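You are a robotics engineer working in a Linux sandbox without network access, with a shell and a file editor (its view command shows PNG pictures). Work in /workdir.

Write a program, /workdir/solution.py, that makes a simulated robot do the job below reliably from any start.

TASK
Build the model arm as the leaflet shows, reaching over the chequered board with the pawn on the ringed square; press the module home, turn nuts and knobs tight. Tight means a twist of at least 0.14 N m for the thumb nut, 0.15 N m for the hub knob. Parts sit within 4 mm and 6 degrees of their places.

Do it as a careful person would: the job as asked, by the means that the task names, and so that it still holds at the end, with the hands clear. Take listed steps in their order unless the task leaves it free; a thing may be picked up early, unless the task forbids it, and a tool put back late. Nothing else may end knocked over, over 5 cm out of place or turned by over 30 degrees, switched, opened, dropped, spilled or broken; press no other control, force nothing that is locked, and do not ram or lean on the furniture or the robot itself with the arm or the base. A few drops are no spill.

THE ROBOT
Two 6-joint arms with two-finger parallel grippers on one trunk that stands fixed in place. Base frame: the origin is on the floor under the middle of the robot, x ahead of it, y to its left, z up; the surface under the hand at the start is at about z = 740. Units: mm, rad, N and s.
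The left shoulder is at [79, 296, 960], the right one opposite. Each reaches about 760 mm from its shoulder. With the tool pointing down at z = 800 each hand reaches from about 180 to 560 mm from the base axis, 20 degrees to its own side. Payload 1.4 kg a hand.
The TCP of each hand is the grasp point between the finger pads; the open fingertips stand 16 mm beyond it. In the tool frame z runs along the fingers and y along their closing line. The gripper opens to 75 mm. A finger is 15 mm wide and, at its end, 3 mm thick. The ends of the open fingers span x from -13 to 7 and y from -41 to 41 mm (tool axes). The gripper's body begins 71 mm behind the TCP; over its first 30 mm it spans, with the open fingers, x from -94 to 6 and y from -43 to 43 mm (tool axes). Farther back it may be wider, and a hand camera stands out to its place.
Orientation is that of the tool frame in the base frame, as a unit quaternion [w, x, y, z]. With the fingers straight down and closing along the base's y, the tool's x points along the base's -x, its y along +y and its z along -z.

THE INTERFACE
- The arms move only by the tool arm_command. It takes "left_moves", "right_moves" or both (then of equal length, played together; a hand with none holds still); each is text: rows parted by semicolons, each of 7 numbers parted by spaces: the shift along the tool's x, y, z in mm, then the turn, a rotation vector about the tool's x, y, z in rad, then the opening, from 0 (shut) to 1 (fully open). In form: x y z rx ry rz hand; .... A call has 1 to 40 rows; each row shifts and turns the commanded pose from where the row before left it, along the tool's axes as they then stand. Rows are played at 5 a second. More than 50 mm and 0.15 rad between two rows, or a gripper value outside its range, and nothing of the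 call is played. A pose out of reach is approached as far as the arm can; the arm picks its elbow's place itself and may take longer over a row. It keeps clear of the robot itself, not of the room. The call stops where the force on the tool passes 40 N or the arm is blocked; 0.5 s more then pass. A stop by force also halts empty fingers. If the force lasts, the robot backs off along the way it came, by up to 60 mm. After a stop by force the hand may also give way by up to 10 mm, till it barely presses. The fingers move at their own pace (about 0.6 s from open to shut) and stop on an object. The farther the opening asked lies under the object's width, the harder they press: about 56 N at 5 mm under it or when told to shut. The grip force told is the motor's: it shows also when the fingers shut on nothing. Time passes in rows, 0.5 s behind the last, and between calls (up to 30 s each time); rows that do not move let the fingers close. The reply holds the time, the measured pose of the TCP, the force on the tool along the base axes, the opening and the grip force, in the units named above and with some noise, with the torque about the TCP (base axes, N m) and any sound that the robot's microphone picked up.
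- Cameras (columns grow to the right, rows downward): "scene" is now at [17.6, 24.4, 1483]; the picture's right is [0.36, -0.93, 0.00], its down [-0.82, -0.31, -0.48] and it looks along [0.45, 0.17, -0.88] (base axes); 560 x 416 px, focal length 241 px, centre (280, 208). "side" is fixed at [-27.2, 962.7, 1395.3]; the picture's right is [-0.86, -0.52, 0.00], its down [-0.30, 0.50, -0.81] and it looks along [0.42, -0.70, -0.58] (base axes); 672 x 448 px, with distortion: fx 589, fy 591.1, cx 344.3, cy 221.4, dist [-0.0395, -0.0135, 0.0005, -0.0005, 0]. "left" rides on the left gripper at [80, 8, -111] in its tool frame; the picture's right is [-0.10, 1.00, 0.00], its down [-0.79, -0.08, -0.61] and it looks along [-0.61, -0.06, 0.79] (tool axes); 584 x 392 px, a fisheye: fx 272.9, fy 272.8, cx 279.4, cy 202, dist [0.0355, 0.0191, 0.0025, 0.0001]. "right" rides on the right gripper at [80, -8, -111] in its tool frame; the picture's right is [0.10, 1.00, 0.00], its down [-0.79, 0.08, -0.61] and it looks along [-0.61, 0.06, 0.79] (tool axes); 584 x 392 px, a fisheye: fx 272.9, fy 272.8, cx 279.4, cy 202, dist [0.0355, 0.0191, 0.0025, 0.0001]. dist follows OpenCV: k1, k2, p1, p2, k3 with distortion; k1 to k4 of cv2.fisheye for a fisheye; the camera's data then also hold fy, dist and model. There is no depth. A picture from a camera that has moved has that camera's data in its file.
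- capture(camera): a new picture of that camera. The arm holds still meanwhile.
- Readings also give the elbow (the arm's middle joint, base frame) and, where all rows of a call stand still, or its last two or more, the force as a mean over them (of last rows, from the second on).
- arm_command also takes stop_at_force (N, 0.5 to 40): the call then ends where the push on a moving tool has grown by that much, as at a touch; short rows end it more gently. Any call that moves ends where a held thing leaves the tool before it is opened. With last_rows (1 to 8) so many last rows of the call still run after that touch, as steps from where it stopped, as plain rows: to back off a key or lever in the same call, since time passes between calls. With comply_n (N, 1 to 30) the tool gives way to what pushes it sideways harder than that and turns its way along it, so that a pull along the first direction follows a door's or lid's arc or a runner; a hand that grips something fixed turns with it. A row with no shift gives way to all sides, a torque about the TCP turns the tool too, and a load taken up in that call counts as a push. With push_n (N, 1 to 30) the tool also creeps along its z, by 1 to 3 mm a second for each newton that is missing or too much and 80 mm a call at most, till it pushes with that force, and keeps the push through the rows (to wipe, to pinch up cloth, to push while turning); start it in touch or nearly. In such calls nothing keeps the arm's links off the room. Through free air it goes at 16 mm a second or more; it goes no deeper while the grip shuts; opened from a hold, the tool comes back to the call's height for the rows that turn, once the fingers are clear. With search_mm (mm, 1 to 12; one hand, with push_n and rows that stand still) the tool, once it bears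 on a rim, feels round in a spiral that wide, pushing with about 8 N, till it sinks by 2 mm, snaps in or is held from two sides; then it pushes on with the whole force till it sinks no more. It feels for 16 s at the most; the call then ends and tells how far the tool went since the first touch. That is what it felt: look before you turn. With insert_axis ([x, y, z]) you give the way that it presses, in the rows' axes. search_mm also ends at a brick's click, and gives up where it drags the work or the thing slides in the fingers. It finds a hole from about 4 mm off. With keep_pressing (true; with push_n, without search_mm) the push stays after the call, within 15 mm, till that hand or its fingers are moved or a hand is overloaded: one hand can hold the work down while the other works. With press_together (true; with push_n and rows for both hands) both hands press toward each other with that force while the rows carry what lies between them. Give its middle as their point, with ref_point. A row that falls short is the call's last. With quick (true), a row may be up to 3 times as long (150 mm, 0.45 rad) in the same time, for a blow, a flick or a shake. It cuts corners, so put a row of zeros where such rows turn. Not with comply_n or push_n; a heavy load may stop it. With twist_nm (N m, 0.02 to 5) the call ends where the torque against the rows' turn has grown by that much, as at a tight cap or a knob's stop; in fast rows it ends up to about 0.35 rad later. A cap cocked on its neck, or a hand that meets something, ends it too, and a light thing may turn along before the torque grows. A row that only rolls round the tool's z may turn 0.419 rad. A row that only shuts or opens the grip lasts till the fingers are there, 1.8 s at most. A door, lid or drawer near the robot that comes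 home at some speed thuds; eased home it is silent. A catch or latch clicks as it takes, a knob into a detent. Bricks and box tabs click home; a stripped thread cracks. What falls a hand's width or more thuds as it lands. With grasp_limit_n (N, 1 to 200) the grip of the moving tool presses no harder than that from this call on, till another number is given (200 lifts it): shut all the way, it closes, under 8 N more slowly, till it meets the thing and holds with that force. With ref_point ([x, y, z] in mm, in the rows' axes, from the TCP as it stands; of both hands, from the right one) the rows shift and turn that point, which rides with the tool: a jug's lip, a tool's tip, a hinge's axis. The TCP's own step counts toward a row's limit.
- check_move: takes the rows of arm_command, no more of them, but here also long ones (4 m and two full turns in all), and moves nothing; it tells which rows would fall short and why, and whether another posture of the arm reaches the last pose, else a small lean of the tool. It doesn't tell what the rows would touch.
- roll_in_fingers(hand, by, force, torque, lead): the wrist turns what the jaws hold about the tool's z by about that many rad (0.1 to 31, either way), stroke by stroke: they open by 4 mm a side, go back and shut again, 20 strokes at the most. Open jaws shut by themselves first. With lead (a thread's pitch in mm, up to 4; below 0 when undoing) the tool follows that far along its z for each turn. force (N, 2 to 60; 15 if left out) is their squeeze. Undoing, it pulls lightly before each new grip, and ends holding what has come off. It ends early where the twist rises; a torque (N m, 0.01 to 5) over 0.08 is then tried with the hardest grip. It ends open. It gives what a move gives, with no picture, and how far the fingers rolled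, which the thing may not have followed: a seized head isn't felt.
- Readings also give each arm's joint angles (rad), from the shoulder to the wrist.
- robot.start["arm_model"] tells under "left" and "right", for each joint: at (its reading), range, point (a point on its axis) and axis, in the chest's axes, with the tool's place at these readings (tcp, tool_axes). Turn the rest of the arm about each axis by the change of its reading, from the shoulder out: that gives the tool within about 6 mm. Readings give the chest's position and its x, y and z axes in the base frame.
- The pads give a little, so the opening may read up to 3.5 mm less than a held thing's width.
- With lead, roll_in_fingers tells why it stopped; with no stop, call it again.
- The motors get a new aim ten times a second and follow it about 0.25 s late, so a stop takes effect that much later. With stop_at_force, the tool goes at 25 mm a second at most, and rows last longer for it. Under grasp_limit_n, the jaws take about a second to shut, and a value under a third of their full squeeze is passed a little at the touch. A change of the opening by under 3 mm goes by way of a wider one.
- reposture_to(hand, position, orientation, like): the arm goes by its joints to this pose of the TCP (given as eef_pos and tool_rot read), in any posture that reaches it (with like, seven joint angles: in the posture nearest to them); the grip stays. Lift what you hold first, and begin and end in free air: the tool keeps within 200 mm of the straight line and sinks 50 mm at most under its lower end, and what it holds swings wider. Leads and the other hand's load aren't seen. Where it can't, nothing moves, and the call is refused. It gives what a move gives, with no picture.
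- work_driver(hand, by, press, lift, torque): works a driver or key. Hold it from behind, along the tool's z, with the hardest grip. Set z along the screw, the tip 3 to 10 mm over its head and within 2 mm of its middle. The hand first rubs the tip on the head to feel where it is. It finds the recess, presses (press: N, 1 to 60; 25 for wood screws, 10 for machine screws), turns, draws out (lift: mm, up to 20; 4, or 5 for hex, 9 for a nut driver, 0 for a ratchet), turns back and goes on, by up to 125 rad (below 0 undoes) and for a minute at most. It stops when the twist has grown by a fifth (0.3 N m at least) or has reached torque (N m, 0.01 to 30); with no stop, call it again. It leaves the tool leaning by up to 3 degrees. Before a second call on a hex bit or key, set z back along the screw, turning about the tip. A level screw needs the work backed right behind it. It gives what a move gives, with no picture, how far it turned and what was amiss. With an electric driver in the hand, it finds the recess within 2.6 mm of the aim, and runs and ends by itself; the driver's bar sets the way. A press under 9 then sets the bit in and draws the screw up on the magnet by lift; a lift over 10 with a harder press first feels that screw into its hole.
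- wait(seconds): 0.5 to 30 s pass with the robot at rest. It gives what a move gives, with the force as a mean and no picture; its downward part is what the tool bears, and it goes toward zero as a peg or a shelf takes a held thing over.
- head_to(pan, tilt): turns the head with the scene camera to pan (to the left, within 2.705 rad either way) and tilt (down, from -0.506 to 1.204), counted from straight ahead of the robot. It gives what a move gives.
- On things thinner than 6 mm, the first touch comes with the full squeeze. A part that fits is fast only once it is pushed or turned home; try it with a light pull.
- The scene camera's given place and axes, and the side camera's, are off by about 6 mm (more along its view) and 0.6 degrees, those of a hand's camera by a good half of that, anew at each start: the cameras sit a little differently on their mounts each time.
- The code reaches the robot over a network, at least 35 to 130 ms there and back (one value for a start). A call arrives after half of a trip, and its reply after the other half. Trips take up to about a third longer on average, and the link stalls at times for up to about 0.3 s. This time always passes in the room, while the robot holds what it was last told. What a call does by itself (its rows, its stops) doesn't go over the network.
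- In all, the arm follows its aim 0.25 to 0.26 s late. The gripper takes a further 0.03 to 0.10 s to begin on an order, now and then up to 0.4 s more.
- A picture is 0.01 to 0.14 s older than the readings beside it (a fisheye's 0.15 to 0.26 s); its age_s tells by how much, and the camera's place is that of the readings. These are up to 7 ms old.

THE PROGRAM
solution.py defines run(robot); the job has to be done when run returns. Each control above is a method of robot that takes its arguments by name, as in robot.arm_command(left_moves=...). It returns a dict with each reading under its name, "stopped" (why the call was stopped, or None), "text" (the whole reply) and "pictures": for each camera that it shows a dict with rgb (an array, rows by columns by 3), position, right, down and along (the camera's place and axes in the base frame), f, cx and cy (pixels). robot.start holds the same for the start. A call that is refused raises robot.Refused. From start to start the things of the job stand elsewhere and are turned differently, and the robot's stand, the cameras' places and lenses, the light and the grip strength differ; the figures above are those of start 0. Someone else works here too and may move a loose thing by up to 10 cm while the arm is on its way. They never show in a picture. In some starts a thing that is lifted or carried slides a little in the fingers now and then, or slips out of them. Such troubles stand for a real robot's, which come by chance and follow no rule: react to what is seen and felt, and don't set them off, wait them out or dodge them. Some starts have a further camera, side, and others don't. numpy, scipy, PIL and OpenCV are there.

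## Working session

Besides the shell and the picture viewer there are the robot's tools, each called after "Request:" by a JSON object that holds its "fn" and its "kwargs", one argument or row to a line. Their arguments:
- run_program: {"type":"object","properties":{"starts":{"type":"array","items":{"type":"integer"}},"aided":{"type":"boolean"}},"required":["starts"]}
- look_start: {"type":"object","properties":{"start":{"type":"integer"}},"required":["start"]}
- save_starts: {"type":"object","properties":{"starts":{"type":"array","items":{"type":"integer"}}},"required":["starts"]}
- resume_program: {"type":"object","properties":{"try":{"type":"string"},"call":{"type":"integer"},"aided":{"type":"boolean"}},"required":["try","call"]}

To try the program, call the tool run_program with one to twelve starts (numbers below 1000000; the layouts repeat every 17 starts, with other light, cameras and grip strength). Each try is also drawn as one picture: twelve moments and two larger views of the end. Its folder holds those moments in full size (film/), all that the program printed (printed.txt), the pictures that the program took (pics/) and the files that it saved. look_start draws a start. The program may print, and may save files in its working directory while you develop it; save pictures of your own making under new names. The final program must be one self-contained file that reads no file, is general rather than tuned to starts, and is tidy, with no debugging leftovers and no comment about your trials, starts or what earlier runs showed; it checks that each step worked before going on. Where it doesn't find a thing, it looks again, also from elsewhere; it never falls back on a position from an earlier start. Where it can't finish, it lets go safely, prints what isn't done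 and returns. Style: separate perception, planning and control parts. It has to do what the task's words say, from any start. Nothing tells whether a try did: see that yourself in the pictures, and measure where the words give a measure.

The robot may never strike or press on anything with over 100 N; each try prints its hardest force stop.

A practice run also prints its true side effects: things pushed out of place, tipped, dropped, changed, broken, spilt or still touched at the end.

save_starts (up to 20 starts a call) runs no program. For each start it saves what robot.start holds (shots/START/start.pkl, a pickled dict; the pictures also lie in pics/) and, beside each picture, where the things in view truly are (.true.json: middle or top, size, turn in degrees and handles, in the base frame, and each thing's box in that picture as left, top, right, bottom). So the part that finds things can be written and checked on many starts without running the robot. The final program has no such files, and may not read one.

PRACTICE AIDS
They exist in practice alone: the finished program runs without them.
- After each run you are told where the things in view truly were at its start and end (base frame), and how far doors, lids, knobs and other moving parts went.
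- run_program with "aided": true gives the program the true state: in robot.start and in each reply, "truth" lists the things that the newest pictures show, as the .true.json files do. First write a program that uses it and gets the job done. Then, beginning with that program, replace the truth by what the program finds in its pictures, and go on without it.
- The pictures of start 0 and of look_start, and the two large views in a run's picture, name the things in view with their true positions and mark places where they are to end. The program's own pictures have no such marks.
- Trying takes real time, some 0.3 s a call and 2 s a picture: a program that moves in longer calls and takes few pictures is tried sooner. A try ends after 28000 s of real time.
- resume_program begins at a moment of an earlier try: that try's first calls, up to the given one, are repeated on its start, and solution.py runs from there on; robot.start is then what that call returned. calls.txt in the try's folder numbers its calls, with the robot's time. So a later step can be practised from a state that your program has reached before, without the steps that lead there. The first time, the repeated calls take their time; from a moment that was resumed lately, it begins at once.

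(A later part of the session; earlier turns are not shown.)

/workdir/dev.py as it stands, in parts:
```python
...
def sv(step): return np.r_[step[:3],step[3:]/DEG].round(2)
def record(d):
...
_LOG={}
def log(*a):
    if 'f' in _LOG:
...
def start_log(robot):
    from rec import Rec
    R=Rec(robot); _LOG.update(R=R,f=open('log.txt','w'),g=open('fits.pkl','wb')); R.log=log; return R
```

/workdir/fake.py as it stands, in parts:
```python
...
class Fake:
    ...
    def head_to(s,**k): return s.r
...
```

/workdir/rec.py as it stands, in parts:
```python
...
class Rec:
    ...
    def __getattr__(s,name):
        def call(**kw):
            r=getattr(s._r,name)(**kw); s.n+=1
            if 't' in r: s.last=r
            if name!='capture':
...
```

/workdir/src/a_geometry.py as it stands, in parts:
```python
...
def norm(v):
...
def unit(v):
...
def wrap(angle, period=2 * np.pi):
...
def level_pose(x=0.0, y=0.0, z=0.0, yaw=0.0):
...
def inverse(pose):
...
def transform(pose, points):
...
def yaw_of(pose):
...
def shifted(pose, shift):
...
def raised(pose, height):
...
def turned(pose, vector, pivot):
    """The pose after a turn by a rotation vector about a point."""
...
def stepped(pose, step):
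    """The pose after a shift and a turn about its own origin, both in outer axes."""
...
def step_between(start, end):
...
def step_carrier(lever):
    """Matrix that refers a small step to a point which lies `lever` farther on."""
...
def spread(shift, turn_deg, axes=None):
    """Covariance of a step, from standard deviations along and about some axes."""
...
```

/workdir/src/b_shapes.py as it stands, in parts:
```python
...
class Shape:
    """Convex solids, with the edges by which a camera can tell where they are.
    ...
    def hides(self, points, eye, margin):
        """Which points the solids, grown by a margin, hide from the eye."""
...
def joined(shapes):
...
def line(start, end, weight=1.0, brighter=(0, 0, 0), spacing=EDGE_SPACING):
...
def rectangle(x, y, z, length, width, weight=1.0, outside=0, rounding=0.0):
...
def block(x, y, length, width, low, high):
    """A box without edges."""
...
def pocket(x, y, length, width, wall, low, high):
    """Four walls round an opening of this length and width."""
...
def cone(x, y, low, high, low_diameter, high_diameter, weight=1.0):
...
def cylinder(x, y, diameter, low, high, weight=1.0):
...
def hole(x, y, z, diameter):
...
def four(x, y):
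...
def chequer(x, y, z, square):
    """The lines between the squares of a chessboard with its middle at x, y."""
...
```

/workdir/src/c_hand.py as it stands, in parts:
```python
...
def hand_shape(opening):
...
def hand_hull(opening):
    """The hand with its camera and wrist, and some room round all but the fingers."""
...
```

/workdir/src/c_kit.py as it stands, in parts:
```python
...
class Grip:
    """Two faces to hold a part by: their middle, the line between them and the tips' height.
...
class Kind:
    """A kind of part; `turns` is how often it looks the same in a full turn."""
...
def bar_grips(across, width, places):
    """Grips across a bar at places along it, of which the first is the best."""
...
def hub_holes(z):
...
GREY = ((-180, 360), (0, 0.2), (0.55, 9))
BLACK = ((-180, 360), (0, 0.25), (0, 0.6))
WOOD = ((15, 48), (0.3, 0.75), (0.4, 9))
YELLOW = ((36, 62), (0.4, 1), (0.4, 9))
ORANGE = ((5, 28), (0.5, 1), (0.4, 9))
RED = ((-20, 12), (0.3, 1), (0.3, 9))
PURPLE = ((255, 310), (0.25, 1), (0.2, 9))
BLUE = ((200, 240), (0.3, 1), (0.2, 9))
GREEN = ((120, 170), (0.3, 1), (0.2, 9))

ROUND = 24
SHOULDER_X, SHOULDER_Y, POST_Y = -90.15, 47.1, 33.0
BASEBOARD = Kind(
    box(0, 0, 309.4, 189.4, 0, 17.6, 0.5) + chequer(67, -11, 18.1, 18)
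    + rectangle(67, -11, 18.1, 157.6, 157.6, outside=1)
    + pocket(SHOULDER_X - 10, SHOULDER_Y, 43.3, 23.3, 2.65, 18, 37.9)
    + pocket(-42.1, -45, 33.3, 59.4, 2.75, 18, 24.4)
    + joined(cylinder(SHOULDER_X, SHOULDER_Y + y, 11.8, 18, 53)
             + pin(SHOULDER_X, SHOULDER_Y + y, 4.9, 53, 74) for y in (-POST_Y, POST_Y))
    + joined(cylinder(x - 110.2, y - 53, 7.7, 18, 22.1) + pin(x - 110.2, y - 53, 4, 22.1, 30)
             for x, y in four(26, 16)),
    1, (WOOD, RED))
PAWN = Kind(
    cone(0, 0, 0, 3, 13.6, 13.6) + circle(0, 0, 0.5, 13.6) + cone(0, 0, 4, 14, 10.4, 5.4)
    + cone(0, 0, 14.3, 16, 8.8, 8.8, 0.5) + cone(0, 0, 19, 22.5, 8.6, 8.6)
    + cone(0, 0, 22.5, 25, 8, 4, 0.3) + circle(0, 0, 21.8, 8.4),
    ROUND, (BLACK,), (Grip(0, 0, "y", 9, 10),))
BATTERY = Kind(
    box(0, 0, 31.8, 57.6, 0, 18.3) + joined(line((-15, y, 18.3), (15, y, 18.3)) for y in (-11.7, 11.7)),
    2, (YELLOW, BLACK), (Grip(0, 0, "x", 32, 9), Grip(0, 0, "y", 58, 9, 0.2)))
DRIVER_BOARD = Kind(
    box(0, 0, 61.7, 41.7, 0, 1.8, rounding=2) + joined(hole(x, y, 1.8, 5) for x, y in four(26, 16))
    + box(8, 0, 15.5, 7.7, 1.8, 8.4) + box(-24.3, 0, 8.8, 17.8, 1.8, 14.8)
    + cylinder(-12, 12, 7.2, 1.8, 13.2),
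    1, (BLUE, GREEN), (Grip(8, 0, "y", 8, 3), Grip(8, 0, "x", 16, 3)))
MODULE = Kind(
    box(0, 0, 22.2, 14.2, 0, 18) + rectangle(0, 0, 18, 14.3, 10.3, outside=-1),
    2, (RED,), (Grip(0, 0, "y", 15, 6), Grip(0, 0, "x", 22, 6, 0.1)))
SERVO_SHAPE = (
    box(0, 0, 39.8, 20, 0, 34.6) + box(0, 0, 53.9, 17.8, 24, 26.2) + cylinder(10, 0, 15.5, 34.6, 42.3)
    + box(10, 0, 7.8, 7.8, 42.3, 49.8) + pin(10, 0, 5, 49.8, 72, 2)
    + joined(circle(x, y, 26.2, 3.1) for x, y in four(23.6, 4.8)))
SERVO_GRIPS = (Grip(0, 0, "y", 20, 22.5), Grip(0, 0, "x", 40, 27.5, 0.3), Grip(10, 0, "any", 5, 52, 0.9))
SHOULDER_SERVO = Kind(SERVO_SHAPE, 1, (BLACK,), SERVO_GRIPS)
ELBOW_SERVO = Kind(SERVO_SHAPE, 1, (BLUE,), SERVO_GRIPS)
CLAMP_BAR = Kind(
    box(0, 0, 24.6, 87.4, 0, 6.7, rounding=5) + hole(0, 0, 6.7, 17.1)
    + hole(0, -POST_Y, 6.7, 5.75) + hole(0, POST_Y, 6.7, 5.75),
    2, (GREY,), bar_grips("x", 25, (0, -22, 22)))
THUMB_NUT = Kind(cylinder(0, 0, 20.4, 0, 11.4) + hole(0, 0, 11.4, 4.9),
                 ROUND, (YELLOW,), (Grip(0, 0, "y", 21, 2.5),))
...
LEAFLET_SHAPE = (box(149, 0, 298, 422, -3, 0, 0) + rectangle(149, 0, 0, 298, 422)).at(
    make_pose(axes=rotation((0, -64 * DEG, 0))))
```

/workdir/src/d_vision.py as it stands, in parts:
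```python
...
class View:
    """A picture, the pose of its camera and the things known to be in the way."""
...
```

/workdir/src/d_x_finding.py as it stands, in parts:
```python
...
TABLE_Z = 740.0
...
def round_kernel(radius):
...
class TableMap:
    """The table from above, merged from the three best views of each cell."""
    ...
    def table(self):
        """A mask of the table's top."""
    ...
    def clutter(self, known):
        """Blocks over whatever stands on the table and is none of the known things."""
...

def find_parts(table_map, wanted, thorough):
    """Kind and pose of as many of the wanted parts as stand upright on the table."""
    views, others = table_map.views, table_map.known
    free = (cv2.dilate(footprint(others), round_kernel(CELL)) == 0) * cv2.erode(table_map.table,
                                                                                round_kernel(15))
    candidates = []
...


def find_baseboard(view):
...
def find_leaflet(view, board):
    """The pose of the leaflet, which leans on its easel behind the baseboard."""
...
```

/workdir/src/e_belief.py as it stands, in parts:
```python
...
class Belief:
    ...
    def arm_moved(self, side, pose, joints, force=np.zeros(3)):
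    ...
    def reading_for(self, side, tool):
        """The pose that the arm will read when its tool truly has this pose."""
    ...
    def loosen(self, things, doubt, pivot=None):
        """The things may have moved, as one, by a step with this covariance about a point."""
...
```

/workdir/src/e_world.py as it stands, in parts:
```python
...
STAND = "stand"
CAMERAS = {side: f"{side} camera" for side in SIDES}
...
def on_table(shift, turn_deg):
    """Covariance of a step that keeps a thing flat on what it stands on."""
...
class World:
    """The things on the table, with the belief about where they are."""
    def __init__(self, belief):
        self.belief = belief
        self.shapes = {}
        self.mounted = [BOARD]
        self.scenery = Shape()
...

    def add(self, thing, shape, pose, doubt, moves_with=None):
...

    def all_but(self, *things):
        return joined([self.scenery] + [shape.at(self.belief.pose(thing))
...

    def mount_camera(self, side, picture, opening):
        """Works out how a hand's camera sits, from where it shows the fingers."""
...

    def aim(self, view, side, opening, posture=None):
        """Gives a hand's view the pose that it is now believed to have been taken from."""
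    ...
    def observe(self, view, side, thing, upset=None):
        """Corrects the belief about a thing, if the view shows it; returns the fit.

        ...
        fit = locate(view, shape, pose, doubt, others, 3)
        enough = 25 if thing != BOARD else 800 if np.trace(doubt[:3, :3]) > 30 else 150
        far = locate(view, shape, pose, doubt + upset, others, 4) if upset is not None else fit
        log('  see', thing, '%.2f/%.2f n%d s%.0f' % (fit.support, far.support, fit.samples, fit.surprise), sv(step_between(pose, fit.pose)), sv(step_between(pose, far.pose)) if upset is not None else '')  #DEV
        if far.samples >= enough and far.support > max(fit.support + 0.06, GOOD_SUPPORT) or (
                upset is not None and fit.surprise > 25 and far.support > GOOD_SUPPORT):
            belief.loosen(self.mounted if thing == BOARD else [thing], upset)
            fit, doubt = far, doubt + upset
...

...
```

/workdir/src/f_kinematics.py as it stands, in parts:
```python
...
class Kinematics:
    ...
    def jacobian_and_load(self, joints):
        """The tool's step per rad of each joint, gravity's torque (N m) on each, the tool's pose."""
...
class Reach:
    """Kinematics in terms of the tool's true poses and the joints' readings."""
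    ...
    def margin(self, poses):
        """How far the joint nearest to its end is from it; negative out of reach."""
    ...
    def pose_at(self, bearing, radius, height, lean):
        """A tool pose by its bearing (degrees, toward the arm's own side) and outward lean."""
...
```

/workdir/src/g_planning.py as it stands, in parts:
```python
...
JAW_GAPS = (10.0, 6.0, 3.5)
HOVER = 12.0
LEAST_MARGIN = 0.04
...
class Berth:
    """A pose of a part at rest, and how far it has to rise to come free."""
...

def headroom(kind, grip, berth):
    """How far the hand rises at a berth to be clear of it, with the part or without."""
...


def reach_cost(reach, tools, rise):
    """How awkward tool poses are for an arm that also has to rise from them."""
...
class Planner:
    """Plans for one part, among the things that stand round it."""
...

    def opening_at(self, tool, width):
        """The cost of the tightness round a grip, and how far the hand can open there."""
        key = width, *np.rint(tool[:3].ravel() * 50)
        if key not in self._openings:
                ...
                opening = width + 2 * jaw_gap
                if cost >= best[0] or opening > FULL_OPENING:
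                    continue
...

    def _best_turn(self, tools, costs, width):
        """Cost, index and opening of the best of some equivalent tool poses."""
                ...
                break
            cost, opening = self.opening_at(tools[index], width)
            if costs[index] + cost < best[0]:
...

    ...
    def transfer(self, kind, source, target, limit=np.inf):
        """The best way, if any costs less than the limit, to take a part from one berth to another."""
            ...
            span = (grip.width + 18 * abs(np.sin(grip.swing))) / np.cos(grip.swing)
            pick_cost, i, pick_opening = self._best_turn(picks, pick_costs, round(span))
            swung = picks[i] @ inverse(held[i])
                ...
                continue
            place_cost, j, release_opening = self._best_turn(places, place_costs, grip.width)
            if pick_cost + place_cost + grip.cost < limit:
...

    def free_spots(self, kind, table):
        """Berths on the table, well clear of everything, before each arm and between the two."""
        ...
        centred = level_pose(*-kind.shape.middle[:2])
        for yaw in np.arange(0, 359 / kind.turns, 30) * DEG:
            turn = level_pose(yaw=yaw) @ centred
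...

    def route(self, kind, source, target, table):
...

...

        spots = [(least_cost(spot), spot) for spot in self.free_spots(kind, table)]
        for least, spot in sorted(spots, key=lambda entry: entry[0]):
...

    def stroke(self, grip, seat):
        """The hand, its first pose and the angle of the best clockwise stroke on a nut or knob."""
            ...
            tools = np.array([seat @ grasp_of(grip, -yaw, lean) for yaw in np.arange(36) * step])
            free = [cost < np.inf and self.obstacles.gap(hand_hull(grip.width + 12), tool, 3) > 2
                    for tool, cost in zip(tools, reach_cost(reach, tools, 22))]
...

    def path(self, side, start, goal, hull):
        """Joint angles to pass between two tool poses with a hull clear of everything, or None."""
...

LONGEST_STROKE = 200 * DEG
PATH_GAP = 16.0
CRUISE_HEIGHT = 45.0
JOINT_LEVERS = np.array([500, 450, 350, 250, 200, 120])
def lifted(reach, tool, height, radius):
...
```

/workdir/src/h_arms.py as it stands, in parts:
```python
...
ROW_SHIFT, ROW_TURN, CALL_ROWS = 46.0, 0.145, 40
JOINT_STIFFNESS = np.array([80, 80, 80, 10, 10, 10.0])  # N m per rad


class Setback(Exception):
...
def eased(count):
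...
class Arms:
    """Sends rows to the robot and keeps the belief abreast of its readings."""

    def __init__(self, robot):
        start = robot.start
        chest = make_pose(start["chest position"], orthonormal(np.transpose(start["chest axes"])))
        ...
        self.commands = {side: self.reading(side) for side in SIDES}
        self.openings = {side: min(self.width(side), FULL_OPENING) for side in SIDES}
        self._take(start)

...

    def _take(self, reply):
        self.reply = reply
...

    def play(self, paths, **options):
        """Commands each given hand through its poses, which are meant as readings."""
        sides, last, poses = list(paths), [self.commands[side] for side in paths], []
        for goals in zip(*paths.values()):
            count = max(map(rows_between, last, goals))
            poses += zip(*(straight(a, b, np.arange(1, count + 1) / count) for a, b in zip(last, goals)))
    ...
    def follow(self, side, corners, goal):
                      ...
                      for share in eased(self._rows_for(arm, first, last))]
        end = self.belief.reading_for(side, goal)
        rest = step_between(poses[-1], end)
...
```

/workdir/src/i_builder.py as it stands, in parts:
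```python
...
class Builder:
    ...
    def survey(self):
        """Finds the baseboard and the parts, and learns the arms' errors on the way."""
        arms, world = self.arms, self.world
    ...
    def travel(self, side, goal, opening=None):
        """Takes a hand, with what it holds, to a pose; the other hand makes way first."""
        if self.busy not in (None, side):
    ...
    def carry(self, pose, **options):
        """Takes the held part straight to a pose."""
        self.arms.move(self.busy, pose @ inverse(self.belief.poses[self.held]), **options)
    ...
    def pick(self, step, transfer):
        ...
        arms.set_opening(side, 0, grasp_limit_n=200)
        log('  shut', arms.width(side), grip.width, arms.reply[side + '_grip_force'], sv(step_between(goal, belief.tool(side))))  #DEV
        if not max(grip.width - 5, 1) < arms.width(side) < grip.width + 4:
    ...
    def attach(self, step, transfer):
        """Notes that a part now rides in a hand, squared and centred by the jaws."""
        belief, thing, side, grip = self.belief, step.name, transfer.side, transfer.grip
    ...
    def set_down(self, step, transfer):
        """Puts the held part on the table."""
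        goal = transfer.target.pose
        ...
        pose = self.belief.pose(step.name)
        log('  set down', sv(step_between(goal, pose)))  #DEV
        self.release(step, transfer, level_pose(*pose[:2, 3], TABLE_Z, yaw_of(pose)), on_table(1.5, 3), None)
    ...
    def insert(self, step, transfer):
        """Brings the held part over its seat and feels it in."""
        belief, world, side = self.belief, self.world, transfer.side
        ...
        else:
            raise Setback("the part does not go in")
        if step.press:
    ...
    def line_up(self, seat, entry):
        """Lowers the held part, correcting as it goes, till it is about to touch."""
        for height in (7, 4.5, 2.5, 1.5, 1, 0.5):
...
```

```bash
cd /workdir; cut -d' ' -f3- runs/013_start12/log.txt | sed 's/\.0\b//g'
```

```text
1 (2, 0) (1 0.4 -1.5) (1.4 0.8 -3) -0.3
1 (0, 2) (0.4 1.3 0.2) (0.9 1 -2.3) (-0.4 -0 -3.6) -0.7
1 (-2, 0) (-1.6 1.9 0.1) (-2.2 -0.1 -0.5) (-2 -0.7 -0.2) (-1.5 -1.8 -2.6) 0.5
1 (0, -2) (1.6 -2.5 4.7) (-0.7 -1.5 -2.5) -0.4
1 (2.5, 2.5) (4 1.8 2.7) (3.2 2 0.3) (2.3 0 -0.4) (2.5 -0.2 0.2) (3.5 -0.2 0.1) (-0.2 2.9 0.2) (-0.3 2.3 -7.1) -0.5
1 (-2.5, 2.5) (-3.3 4.6 -0.9) (-2.3 2 -0.4) (-2.7 1 -0.6) (-1.4 -1 -3.2) -0.8
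1 (-2.5, -2.5) (-1 -3.6 4.8) (-2 -3.5 -0.5) (-2.2 -4.4 -0.2) (-2.8 -4.5 -0.3) (-2.1 -5 -0.2) (-4.2 -3.4 0.5) (-3 -0.8 -0) (-0.6 1 -0.9) (0.6 1.8 -8) -0.1
1 (2.5, -2.5) (3.8 -1.9 4) (3 -1.5 -0.3) (2.1 -2.4 -0.3) (1.1 -3.9 -0.5) (3.1 -3.9 -0) (1.9 -2.8 0.1) (2.7 -1.8 0.4) (4.6 2.4 -0) (1.4 2 -9.2) -1
2.5 (2, 0) (4 -0.9 2.9) (2.4 -0.7 -0.6) (2.4 -0 -0.8) (2 -1.5 -0.6) (2 -1.3 -0.3) (3.7 -1.2 0) (2.8 0.7 0.7) (0.7 2 -10.5) -0.3
2.5 (0, 2) (-0.2 0.8 1.7) (-0.3 1.7 -8.6) -0.6
2.5 (-2, 0) (-1 0.1 0.2) (-1 0.7 -1.6) (-1.3 -1.2 -7.1) 0.6
2.5 (0, -2) (0.8 -2.2 2.5) (-1.1 -1.8 -7.4) -0.3
2.5 (2.5, 2.5) (3.1 2.6 2) (2.1 1.6 -0.7) (1.6 0.3 -0.9) (3.4 0.4 -0.5) (3.1 0.3 -0.2) (2.1 2.1 -0.1) (3.5 2.9 -0.1) (5.5 4.5 -0.2) (1.3 2.2 -10.1) 1
2.5 (-2.5, 2.5) (-2.3 1.7 -0.2) (-2.2 1.4 -0.3) (-2.4 0.3 -0.8) (-1.4 -0.8 -3.3) 1
2.5 (-2.5, -2.5) (-0.2 -1.9 3.2) (-2.1 -2.4 -0.4) (-1.4 -2.3 -1.4) (-1.4 -2 -7.6) -0.5
2.5 (2.5, -2.5) (3.1 -1.2 3.3) (2.5 -0.4 -0.7) (2 -2.4 -0.6) (2.7 -3 -0.2) (3.1 -2.9 -0.1) (3.3 -1.5 0.2) (3.5 -1.6 0.5) (5 0.5 -0.1) (1.2 1.8 -10.1) 0.5
```

```bash
cd /workdir; f(){ cut -c1-150 runs/007_start$1/log.txt | grep -v "File\|\^\^\|~~\|^    "; }; f 0 | awk '$1>=35' | head -22; echo; f 14 | tail -8; echo; f 15 | tail -22; echo; f 1 | tail -9; grep -h TEXT runs/007_*/log.txt | cut -c1-200
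```

```text
35 t62   follow drift [1.7 2.0 4.6 0.3 -0.7 0.2]
36 t62   see baseboard 0.00/0.00 n0 s0 [0.0 0.0 0.0 0.0 0.0 0.0] [0.0 0.0 0.0 0.0 0.0 0.0]
36 t62   see shoulder servo 0.69/0.69 n281 s1 [1.0 -0.3 -0.9 0.0 0.3 -0.5] [1.0 -0.3 -0.9 0.0 0.3 -0.5]
38 t65   pick near [-1.0 -0.4 1.7 -0.1 0.4 0.1]
39 t66   pick down [1.3 0.3 -0.5 0.2 -0.1 -0.3] [10.5, 2.4, -1.4]
40 t67   shut 19.1 20 56.4 [-0.3 -0.6 -3.1 -0.2 0.2 -0.2]
42 t72   follow drift [0.3 -0.7 2.4 -0.3 0.1 -0.0]
43 t72   see baseboard 0.70/0.69 n709 s2 [1.5 -0.7 0.5 -0.0 -0.2 -0.1] [1.4 -0.7 0.5 -0.0 -0.2 -0.1]
43 t72   see shoulder servo 0.58/0.57 n235 s1 [-0.1 0.1 0.7 -0.0 0.0 0.3] [-0.4 -0.2 0.8 -0.1 0.1 0.9]
44 t74   line [1.1 0.1 5.7 -0.2 0.1 0.2]
45 t75   line [-1.9 0.5 0.2 0.0 0.1 -0.0]
46 t76   line [-1.1 -0.3 1.8 0.0 0.1 -0.1]
47 t77   line [1.2 -0.1 3.2 -0.0 -0.1 -0.1]
48 t78   line [-0.1 0.4 1.9 0.2 -0.2 0.1]
49 t79   feel aim 12.9 [0.2 0.8 15.7 0.1 -0.3 0.1] [2.6, -0.2, -0.1]
50 t81   feel aim 2.7 [-0.1 0.1 6.4 0.1 -0.3 0.1] [0.0, -0.7, 0.2]
51 t82   feel aim -6.6 [-0.0 0.2 2.2 0.1 -0.4 0.1] [-1.2, 0.4, 4.0]
52 t87   wiggled [0.5 0.6 2.2 0.1 -0.3 -0.1] [-5.1, 2.2, 2.9]
53 t88   feel aim -7.0 [0.3 0.6 2.2 0.2 -0.2 -0.1] [-1.2, -0.6, 2.3]
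54 t92   wiggled [0.5 0.3 2.3 0.1 -0.3 -0.3] [0.1, -0.3, 3.1]
55 t93   feel aim -7.0 [0.5 -0.1 2.7 0.1 -0.3 -0.1] [2.0, 0.2, 3.9]
56 t98   wiggled [0.4 0.4 2.6 0.2 -0.3 -0.0] [2.7, -1.4, 3.5]

36 t68   see baseboard 0.70/0.72 n68 s1 [-2.0 0.2 -0.4 -0.0 -0.1 -0.1] [-2.4 1.5 -0.1 -0.1 -0.1 0.1]
36 t68   see shoulder servo 0.68/0.68 n297 s2 [-2.1 -0.3 0.0 0.4 0.2 1.2] [-2.1 -0.3 0.0 0.4 0.2 1.3]
39 t72   pick near [1.1 0.4 7.4 0.3 -0.5 0.1]
40 t73   pick down [0.0 -0.2 -2.0 -0.3 0.2 -0.1] [-4.5, -3.3, 0.1]
41 t74   shut 52.6 40 59.7 [0.4 -0.0 -1.5 -0.1 0.2 -0.1]
41 t74 Traceback (most recent call last):
dev.Setback: the fingers have missed the part


42 t73   follow drift [-0.1 -0.8 3.4 0.0 -0.4 -0.2]
43 t73   see baseboard 0.85/0.85 n900 s1 [0.1 -0.1 0.5 -0.1 -0.0 0.1] [0.1 -0.1 0.5 -0.1 -0.0 0.1]
43 t73   see pawn 0.53/0.55 n11 s1 [0.3 0.2 -0.9 1.0 -0.6 -0.0] [0.0 0.3 -0.3 2.3 -0.8 0.1]
43 t73   LOAD NOT SEEN
44 t75   line [0.5 0.1 7.0 -0.2 -0.1 0.0]
45 t76   line [-1.2 1.4 1.8 0.3 0.4 -0.0]
46 t77   line [0.1 0.7 1.8 0.1 0.1 -0.1]
47 t78   line [0.1 0.1 2.1 0.0 0.0 -0.1]
48 t80   feel aim -6.9 [-0.2 -0.1 1.9 -0.1 -0.1 -0.1] [1.2, -0.7, 4.2]
49 t84   wiggled [3.4 -3.0 1.6 -0.7 -0.7 -0.0] [-4.1, 3.5, 1.5]
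53 t87   see baseboard 0.86/0.86 n864 s1 [-0.2 -0.4 0.7 -0.1 -0.0 -0.0] [-0.2 -0.4 0.7 -0.1 -0.0 -0.0]
53 t87   see pawn 0.48/0.71 n31 s3 [-1.3 -1.0 1.2 0.2 -1.1 -0.0] [4.9 -2.0 0.8 0.3 -7.8 -0.0]
53 t87   UPSET pawn
53 t87  misfit [5.1 1.7 7.4 0.0]
53 t87 == battery [('right', np.float64(0.1), Grip(x=0, y=0, across='x', width=32, tip=9, cost=0.0, swing=0.0, roll=0.0), 8)]
54 t94   follow drift [0.3 -1.2 -0.9 -0.1 -0.0 0.4]
55 t100   follow drift [-0.5 0.4 2.1 0.2 -0.1 -0.4]
56 t100   see baseboard 0.92/0.92 n300 s2 [0.3 -0.6 -0.2 0.2 0.1 -0.0] [0.1 -0.7 -0.1 0.2 0.1 -0.0]
56 t100   see battery 0.10/0.10 n171 s0 [-0.5 0.6 -0.1 -0.0 -0.0 3.7] [-0.6 0.6 -0.1 -0.0 -0.0 3.8]
56 t100 Traceback (most recent call last):
dev.Setback: the part is not where it was


76 t120   see baseboard 0.64/0.64 n28 s0 [0.1 -0.2 -0.4 0.0 0.1 -0.0] [0.1 -0.2 -0.5 0.0 0.1 -0.0]
76 t120   see driver board 0.67/0.67 n261 s0 [0.7 1.9 -0.4 0.1 -0.0 -1.1] [0.6 2.1 -0.2 0.0 -0.1 -0.4]
79 t123   pick near [0.6 0.1 4.5 0.1 -0.1 0.0]
80 t124   pick down [0.6 1.9 3.6 0.4 -0.0 -0.1] [-0.5, -0.4, 9.0]
81 t125   pick down [0.4 2.0 3.7 0.6 0.0 -0.1] [-0.2, -1.7, 11.8]
82 t126   shut 0.0 16 40.6 [-1.8 3.8 3.5 1.3 0.3 -0.2]
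82 t126 Traceback (most recent call last):
dev.Setback: the fingers have missed the part

116 t204   TEXT heard: snap
```

```bash
cd /workdir; python show.py 007_start1 76:driver; cp v/show.png v/a.png; python show.py 007_start13 99:driver 129:module:50; python - <<'EOF'
import cv2,numpy as np
a=cv2.imread('v/a.png'); b=cv2.imread('v/show.png'); cv2.imwrite('v/show.png',cv2.resize(np.hstack([np.vstack([a[:,:620],a[:,620:]]),np.vstack([b[:620,:620],b[:620,620:]]),np.vstack([b[620:,:620],b[620:,620:]])]),None,fx=.75,fy=.75,interpolation=cv2.INTER_AREA))
EOF
```

```text
(no output)
```

View /workdir/v/show.png

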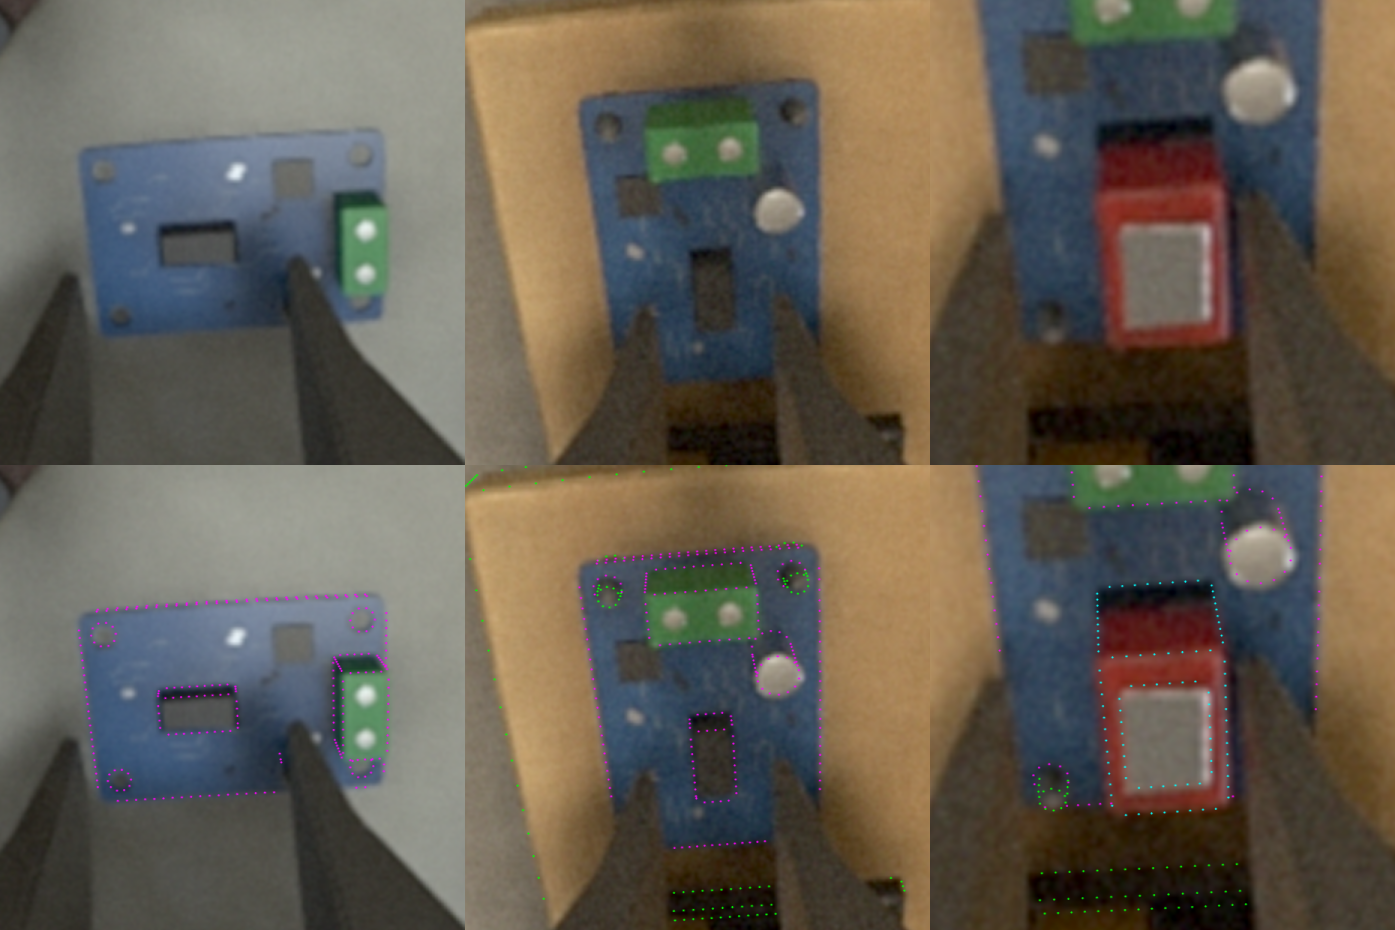

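```bash
cd /workdir; python - <<'EOF'
from dev import *
start,R=record('runs/007_start15'); last=None
for c in R:
    for t in c['reply'].get('truth',[]):
        if 'battery' in t['name'] and (t!=last or c['n']>52): print(c['n'],c['name'],t['centre'],t['yaw'],c['reply'].get('right_eef_pos'),c['reply'].get('left_eef_pos')); last=t
print([ (c['n']) for c in R if any('battery' in t['name'] for t in c['reply'].get('truth',[]))])
EOF
cat fake.py
```

```text
1 arm_command [335.0, -170.0, 749.0] 166.0 [297.7, -466.4, 935.7] [297.8, 467.1, 936.5]
53 capture [335.0, -170.0, 749.0] 166.0 None None
54 arm_command [335.0, -170.0, 749.0] 166.0 [297.7, -465.3, 934.1] [295.5, 465.2, 934.9]
55 arm_command [304.0, -82.0, 750.0] 164.0 [328.6, -161.2, 794.8] [295.4, 465.2, 934.9]
56 capture [304.0, -82.0, 750.0] 164.0 None None
[1, 2, 3, 4, 5, 6, 7, 8, 9, 10, 11, 12, 13, 14, 15, 16, 17, 18, 19, 20, 21, 22, 23, 24, 25, 26, 27, 28, 29, 30, 31, 32, 33, 34, 35, 36, 37, 38, 39, 40, 41, 42, 43, 44, 45, 46, 47, 48, 49, 50, 51, 52, 53, 54, 55, 56]
"""A kinematic stand-in that replays survey pictures, to catch coding slips."""
from dev import *
import dev
class Fake:
    Refused=RuntimeError
    def __init__(s,n):
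        s.d='runs/006_start%d'%n; s.start,s.R=record(s.d); s.r=dict(s.start); s.K={k:Kinematics(s.start['arm_model'][k],make_pose(s.start['chest position'])) for k in SIDES}
        s.C={k:quaternion_pose(s.r[k+'_eef_pos'],s.r[k+'_tool_rot']) for k in SIDES}; s.w=0; s.pics=0; s.calls=0
    def head_to(s,**k): return s.r
    def capture(s,camera): s.pics+=1; return {'pictures':{camera:picture(s.d,s.R[2])[1] if camera=='scene' else s.start['pictures'][camera]}}
    def arm_command(s,**kw):
        r=dict(s.r,stopped=None,text='click',pictures={}); s.calls+=1
        for k in SIDES:
            if k+'_moves' in kw:
                rows=[np.array(x.split(),float) for x in kw[k+'_moves'].split(';')]; assert len(rows)<=40
                for x in rows:
                    assert norm(x[:3])<=50 and norm(x[3:6])<=.15 and 0<=x[6]<=1; s.C[k]=s.C[k]@make_pose(x[:3],rotation(x[3:6])); q=s.K[k].joints(s.C[k])
                    if not ((q>s.K[k].limits[:,0]-[0,0,.11,0,0,0])&(q<s.K[k].limits[:,1])).all(): print('LIMIT',q)
                r[k+'_eef_pos']=s.C[k][:3,3]; r[k+'_joint angles']=np.insert(q,2,0); r[k+'_gripper_width']=max(x[6]*75,s.w); r[k+'_torque']=[0,0,.3]
        r['t']+=len(rows)*.2+.6; s.r=r; return r
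if __name__=='__main__':
  for n in map(int,sys.argv[1:]):
    f=Fake(n); b=Builder(f); t0=time.time(); w=b.world
    for s in SIDES: w.mount_camera(s,f.start['pictures'][s],75)
    b.arms.sweep({s:b.lookout(s,PARKED) for s in SIDES})
    B,L,F,cl,w.table=pickle.load(open('v/found%d.pkl'%n,'rb')); w.add(BOARD,BASEBOARD.shape,B,on_table(1,1)); w.scenery=LEAFLET_SHAPE.at(L)+Shape(cl); b.enter([(getattr(dev,k),P) for k,P in F],STEPS)
    dev.locate=lambda v,s,p,c,*a,**k:Fit(p,c*.5,.9,1000,0); b.press=lambda *a:0
    def pick(step,t,p=b.pick): f.w=t.grip.width-1; p(step,t)
    b.pick=pick
    for st in STEPS:
        try: b.mount(st)
        except Setback as e: print(n,st.name,e); break
    print(n,'t',f.r['t'],f.pics,f.calls,'cpu',time.time()-t0); dev.locate=locate
```

```bash
cd /workdir; python - <<'EOF'
s=open('src/c_kit.py').read()
a=s.index('ROUND = 24'); b=s.index('LEAFLET_SHAPE')
s=s[:a]+'''ROUND = 24
BOARD_TOP = 20.0
SHOULDER_X, SHOULDER_Y, POST_Y = -90.0, 47.0, 33.0
BASEBOARD = Kind(
    box(0, 0, 309.5, 189.4, 2.5, 19.3, 0.5) + chequer(67, -11, 20.1, 18)
    + rectangle(67, -11, 20.1, 157.7, 157.7, outside=1)
    + pocket(SHOULDER_X - 10, SHOULDER_Y, 43.2, 23.2, 2.65, 20, 39.8)
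    + pocket(-42, -45.1, 33.7, 59.7, 2.45, 20, 26.5)
    + joined(cylinder(SHOULDER_X, SHOULDER_Y + y, 11.8, 20, 54.9)
             + pin(SHOULDER_X, SHOULDER_Y + y, 5, 54.9, 74) for y in (-POST_Y, POST_Y))
    + joined(cylinder(x - 110.1, y - 53, 7.5, 20, 24.5) + pin(x - 110.1, y - 53, 4.6, 24.5, 31, top=3.2)
             for x, y in four(26, 16)),
    1, (WOOD, RED))
PAWN = Kind(
    cone(0, 0, 0, 3, 13.6, 13.6) + circle(0, 0, 0.5, 13.6) + cone(0, 0, 4, 14, 10.4, 5.4)
    + cone(0, 0, 14.3, 16, 8.8, 8.8, 0.5) + cone(0, 0, 19, 22.5, 8.6, 8.6)
    + cone(0, 0, 22.5, 25, 8, 4, 0.3) + circle(0, 0, 21.8, 8.4),
    ROUND, (BLACK,), (Grip(0, 0, "y", 9, 10),))
BATTERY = Kind(
    box(0, 0, 32, 58, 0, 18.3) + joined(line((-15, y, 18.3), (15, y, 18.3)) for y in (-11.8, 11.8)),
    2, (YELLOW, BLACK), (Grip(0, 0, "x", 32, 9.5), Grip(0, 0, "y", 58, 9.5, 0.2)))
DRIVER_BOARD = Kind(
    box(0, 0, 62, 42, 0, 1.6, rounding=2) + joined(hole(x, y, 1.6, 4.8) for x, y in four(26, 16))
    + box(8, 0, 15.7, 7.8, 1.6, 7.8) + box(-24.5, 0, 8.9, 17.9, 1.6, 14.8)
    + cylinder(-12, 12, 7.2, 1.6, 13),
    1, (BLUE, GREEN), (Grip(8, 0, "y", 8, 2.5), Grip(-24.5, 0, "y", 18, 5, 0.2),
                       Grip(8, 0, "x", 16, 2.5, 0.3), Grip(-24.5, 0, "x", 9, 5, 0.3)))
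MODULE = Kind(
    box(0, 0, 22.4, 14.5, 0, 18) + rectangle(0, 0, 18, 14.3, 10.3, outside=-1),
    2, (RED,), (Grip(0, 0, "y", 15, 7), Grip(0, 0, "x", 22, 7, 0.1)))
SERVO_SHAPE = (
    box(0, 0, 39.9, 20, 0, 35) + box(0, 0, 54, 18.2, 24.5, 26.8) + cylinder(10, 0, 15.6, 35, 43)
    + box(10, 0, 7.8, 7.8, 43, 50.7) + pin(10, 0, 5, 50.7, 72, 2)
    + joined(circle(x, y, 26.8, 3.1) for x, y in four(23.7, 4.8)))
SERVO_GRIPS = (Grip(0, 0, "y", 20, 23.5), Grip(0, 0, "x", 54, 19, 0.4), Grip(10, 0, "any", 5, 54, 0.9))
SHOULDER_SERVO = Kind(SERVO_SHAPE, 1, (BLACK,), SERVO_GRIPS)
ELBOW_SERVO = Kind(SERVO_SHAPE, 1, (BLUE,), SERVO_GRIPS)
CLAMP_BAR = Kind(
    box(0, 0, 24.7, 87.8, 0, 6.8, rounding=5) + hole(0, 0, 6.8, 17.2)
    + hole(0, -POST_Y, 6.8, 5.75) + hole(0, POST_Y, 6.8, 5.75),
    2, (GREY,), bar_grips("x", 25, (0, -22, 22)))
THUMB_NUT = Kind(cylinder(0, 0, 20.4, 3, 14.2) + hole(0, 0, 14.2, 4.9) + block(0, 0, 9, 9, 0, 3),
                 ROUND, (YELLOW,), (Grip(0, 0, "y", 21, 5),))
HORN = Kind(
    cylinder(0, 0, 33.6, 0, 8.8) + rectangle(0, 0, 8.8, 7.8, 7.8, 3)
    + joined(pin(x, y, 4.1, 8.8, 15.3) for x, y in four(8.48, 8.48)),
    4, (GREY,), (Grip(0, 0, "any", 34, 1.2),))
UPPER_ARM = Kind(
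    box(34, 0, 220, 31, 0, 7, rounding=4) + pocket(120, 0, 43.1, 23.1, 2.7, 7, 27) + hub_holes(7)
    + cylinder(-58, 0, 29.4, 7, 11.2) + pin(-58, 0, 7.8, 11.2, 47),
    1, (ORANGE,), bar_grips("y", 31, (20, 0, 45, -25, 70)) + (Grip(-58, 0, "any", 8, 15, 1.2),))
HUB_KNOB = Kind(cylinder(0, 0, 25, 0.6, 14.2) + hole(0, 0, 14.2, 5) + block(0, 0, 9, 9, 0, 0.6),
                ROUND, (BLACK,), (Grip(0, 0, "y", 25, 4),))
COUNTERWEIGHT = Kind(cylinder(0, 0, 30.1, 0, 14.6) + hole(0, 0, 14.6, 8.1),
                     ROUND, (YELLOW,), (Grip(0, 0, "y", 30, 4),))
FOREARM = Kind(
    box(19.4, 0, 162, 28.9, 0, 7.1, rounding=4) + pocket(85, 0, 23.4, 17.5, 2.6, 7.1, 17.6)
    + pocket(-45, 0, 25.8, 14.9, 2, 7.1, 16.4) + hub_holes(7.1),
    1, (GREEN,), bar_grips("y", 29, (15, 0, 50)))
MODEL_GRIPPER = Kind(
    box(0, 0, 27.6, 21.7, 75, 88.1) + box(0, 0, 20, 14.8, 45, 75) + block(0, 0, 20, 14, 0, 45)
    + cylinder(0, 0, 10.9, 88.1, 91.2) + pin(0, 0, 4, 91.2, 102, top=3.4),
    2, (BLACK,), (Grip(0, 0, "y", 22, 78.5), Grip(0, 0, "x", 28, 78.5)))
STAND_SHAPE = box(0, 0, 60, 60, 0, 6.3) + pocket(0, 0, 24.6, 18.6, 7.2, 6.3, 61)
STAND_FLOOR, STAND_DEPTH = 8.0, 53.0
LOADED_STAND = Kind(STAND_SHAPE + MODEL_GRIPPER.shape.at(level_pose(z=STAND_FLOOR)), 2, (WOOD,))
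FINGER_SERVO = Kind(
    box(0, 0, 23, 11.9, 0, 22.7) + cylinder(0, 0, 10.9, 22.7, 25.8) + pin(0, 0, 4, 25.8, 37, top=3.4),
    2, (PURPLE,), (Grip(0, 0, "y", 12, 12.5), Grip(0, 0, "x", 23, 12.5, 0.1),
                  Grip(0, 0, "any", 4, 28, 0.9)))
PUSH_ROD = Kind(
    box(0, 0, 142, 12, 0, 6.6, rounding=3) + hole(-65, 0, 6.6, 4.8) + hole(65, 0, 6.6, 4.8),
    2, (GREY,), bar_grips("y", 12, (0, -25, 25, -55, 55)))


@dataclass(eq=False)
class Step:
    """A part and its seat on an earlier one, which it first meets `entry` above the seat.

    A nut or knob slides down till `thread` above its seat, and is turned from there.
    """
    name: str
    kind: Kind
    base: str
    seat: np.ndarray
    entry: float
    landmarks: tuple = ()
    press: float = 0.0
    thread: float = 0.0
    pins: tuple = ()


BOARD = "baseboard"
THREAD_PITCH = 0.8
SHOULDER_PARTS = ("clamp bar", "shoulder servo")
ELBOW_PARTS = ("upper arm", "elbow servo")
STEPS = (
    Step("pawn", PAWN, BOARD, level_pose(40, -38, BOARD_TOP), 0),
    Step("battery", BATTERY, BOARD, level_pose(-42, -45, BOARD_TOP), 6.5),
    Step("driver board", DRIVER_BOARD, BOARD, level_pose(-110, -53, 25), 6),
    Step("module", MODULE, "driver board", level_pose(8, 0, 1.8), 6, ("driver board",), press=14),
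    Step("shoulder servo", SHOULDER_SERVO, BOARD, level_pose(SHOULDER_X - 10, SHOULDER_Y, BOARD_TOP), 20),
    Step("clamp bar", CLAMP_BAR, BOARD, level_pose(SHOULDER_X, SHOULDER_Y, 55.2), 18.8),
    Step("first thumb nut", THUMB_NUT, BOARD, level_pose(SHOULDER_X, SHOULDER_Y + POST_Y, 62), 12,
         thread=5.3),
    Step("second thumb nut", THUMB_NUT, BOARD, level_pose(SHOULDER_X, SHOULDER_Y - POST_Y, 62), 12,
         thread=5.3),
    Step("shoulder horn", HORN, "shoulder servo", level_pose(10, 0, 43.2), 28.8, SHOULDER_PARTS),
    Step("upper arm", UPPER_ARM, "shoulder horn", level_pose(0, 0, 9), 19.8,
         (*SHOULDER_PARTS, "shoulder horn")),
    Step("shoulder knob", HUB_KNOB, "shoulder servo", level_pose(10, 0, 59.2), 12.8,
         ("upper arm", "shoulder servo"), thread=5.3),
    Step("first counterweight", COUNTERWEIGHT, "upper arm", level_pose(-58, 0, 11.2), 35.8, ("upper arm",)),
    Step("second counterweight", COUNTERWEIGHT, "upper arm", level_pose(-58, 0, 26), 21, ("upper arm",)),
    Step("elbow servo", ELBOW_SERVO, "upper arm", level_pose(120, 0, 7), 20, ("upper arm",)),
    Step("elbow horn", HORN, "elbow servo", level_pose(10, 0, 43.2), 28.8, ELBOW_PARTS),
    Step("forearm", FOREARM, "elbow horn", level_pose(0, 0, 9, -90 * DEG), 19.8, (*ELBOW_PARTS, "elbow horn")),
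    Step("elbow knob", HUB_KNOB, "elbow servo", level_pose(10, 0, 59.2), 12.8, ("forearm", *ELBOW_PARTS),
         thread=5.3),
    Step("model gripper", MODEL_GRIPPER, "forearm", level_pose(85, 0, -57.4), 75, ("forearm",)),
    Step("finger servo", FINGER_SERVO, "forearm", level_pose(-45, 0, 7.1), 9.3, ("forearm",)),
    Step("push rod", PUSH_ROD, "forearm", level_pose(20, 0, 33.4), 11,
         ("forearm", "finger servo", "model gripper"), pins=("finger servo", "model gripper")),
)
BASES = {step.name: step.base for step in STEPS}

'''+s[b:]
open('src/c_kit.py','w').write(s)

s=open('src/e_world.py').read()
s=s.replace('''    def mount_camera(''','''    def riders(self, thing):
        """A thing with all that is mounted on it."""
        return [thing] + [rider for other in self.mounted if BASES.get(other) == thing
                          for rider in self.riders(other)]

    def jostle(self, thing):
        """A mounted part, and each of those that bear it, may have moved within its play."""
        while thing != BOARD:
            self.belief.loosen(self.riders(thing), spread([0.35, 0.35, 0.1], [0.25, 0.25, 0.8]))
            thing = BASES[thing]
        self.belief.loosen(self.mounted, on_table(0.15, 0.05))

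    def mount_camera(''')
s=s.replace("belief.loosen(self.mounted if thing == BOARD else [thing], upset)","belief.loosen(self.riders(thing), upset)")
s=s.replace("enough = 25 if","enough = 16 if")
open('src/e_world.py','w').write(s)

s=open('src/g_planning.py').read()
s=s.replace('''    def opening_at(self, tool, width):
        """The cost of the tightness round a grip, and how far the hand can open there."""
        key = width, *np.rint(tool[:3].ravel() * 50)''','''    def opening_at(self, tool, width, widest):
        """The cost of the tightness round a grip, and how far the hand can open there."""
        key = width, widest, *np.rint(tool[:3].ravel() * 50)''')
s=s.replace("opening > FULL_OPENING:","opening > widest:")
s=s.replace("def _best_turn(self, tools, costs, width):","def _best_turn(self, tools, costs, width, widest):").replace("self.opening_at(tools[index], width)","self.opening_at(tools[index], width, widest)")
s=s.replace('''            pick_cost, i, pick_opening = self._best_turn(picks, pick_costs, round(span))''','''            widest = widest_opening(kind, grip, held[0])
            pick_cost, i, pick_opening = self._best_turn(picks, pick_costs, round(span), widest)''')
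s=s.replace("self._best_turn(places, place_costs, grip.width)","self._best_turn(places, place_costs, grip.width, widest)")
s=s.replace('''def headroom(''','''def widest_opening(kind, grip, grasp):
    """How far the hand can open at a grasp and stay clear of the rest of the part."""
    widest = 0
    for jaw_gap in sorted(JAW_GAPS):
        if kind.shape.gap(hand_hull(grip.width + 2 * jaw_gap), raised(grasp, 2), 2) < 1.5:
            return widest
        widest = grip.width + 2 * jaw_gap
    return FULL_OPENING


def headroom(''')
s=s.replace('''    def stroke(self''','''    def resting_place(self, kind, side, grasp, width, table):
        """The best spot on the table for a part that a hand holds by this grasp, or None."""
        def cost(spot):
            tool = spot.pose @ grasp
            return (reach_cost(self.reaches[side], tool, kind.shape.height + HOVER)
                    + self.opening_at(tool, width, FULL_OPENING)[0])

        spot = min(self.free_spots(kind, table, 1), key=cost, default=None)
        return spot if spot and cost(spot) < np.inf else None

    def vantage(self, side, tool, hull, blinds, camera, marks):
        """A tool pose near this one from which its camera sees the marks past the blinds."""
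        away = unit(tool[:3, :3] @ camera[:3, 3] * (-1, -1, 0))
        shifts = [away * ahead + np.cross(UP, away) * aside + UP * rise
                  for ahead in (0, 12) for aside in (0, -22, 22) for rise in (0, 10, 20)]

        def worth(shift):
            pose = shifted(tool, shift)
            if shift.any() and (self.reaches[side].margin(pose) < LEAST_MARGIN
                                or self.obstacles.gap(hull, pose, 8) < 8):
                return -np.inf
            hidden = blinds.hides(transform(inverse(pose), marks), camera[:3, 3], 2.5)
            return -hidden.sum() / (len(marks) + 1) - norm(shift) / 100

        return shifted(tool, max(shifts, key=worth))

    def stroke(self''')
s=s.replace("def free_spots(self, kind, table):","def free_spots(self, kind, table, turns):").replace("for yaw in np.arange(0, 359 / kind.turns, 30) * DEG:","for yaw in np.arange(0, 359 / turns, 30) * DEG:").replace("self.free_spots(kind, table)]","self.free_spots(kind, table, kind.turns)]")
s=s.replace("self.obstacles.gap(hand_hull(grip.width + 12), tool, 3) > 2","self.obstacles.gap(hand_hull(grip.width + 2 * STROKE_GAP), tool, 4) > 3")
s=s.replace("LONGEST_STROKE = 200 * DEG\n","LONGEST_STROKE = 200 * DEG\nSTROKE_GAP = 5.0\n")
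open('src/g_planning.py','w').write(s)

s=open('src/h_arms.py').read()
s=s.replace('''        self.openings = {side: min''','''        self.trims = {side: np.zeros(6) for side in SIDES}
        self.openings = {side: min''')
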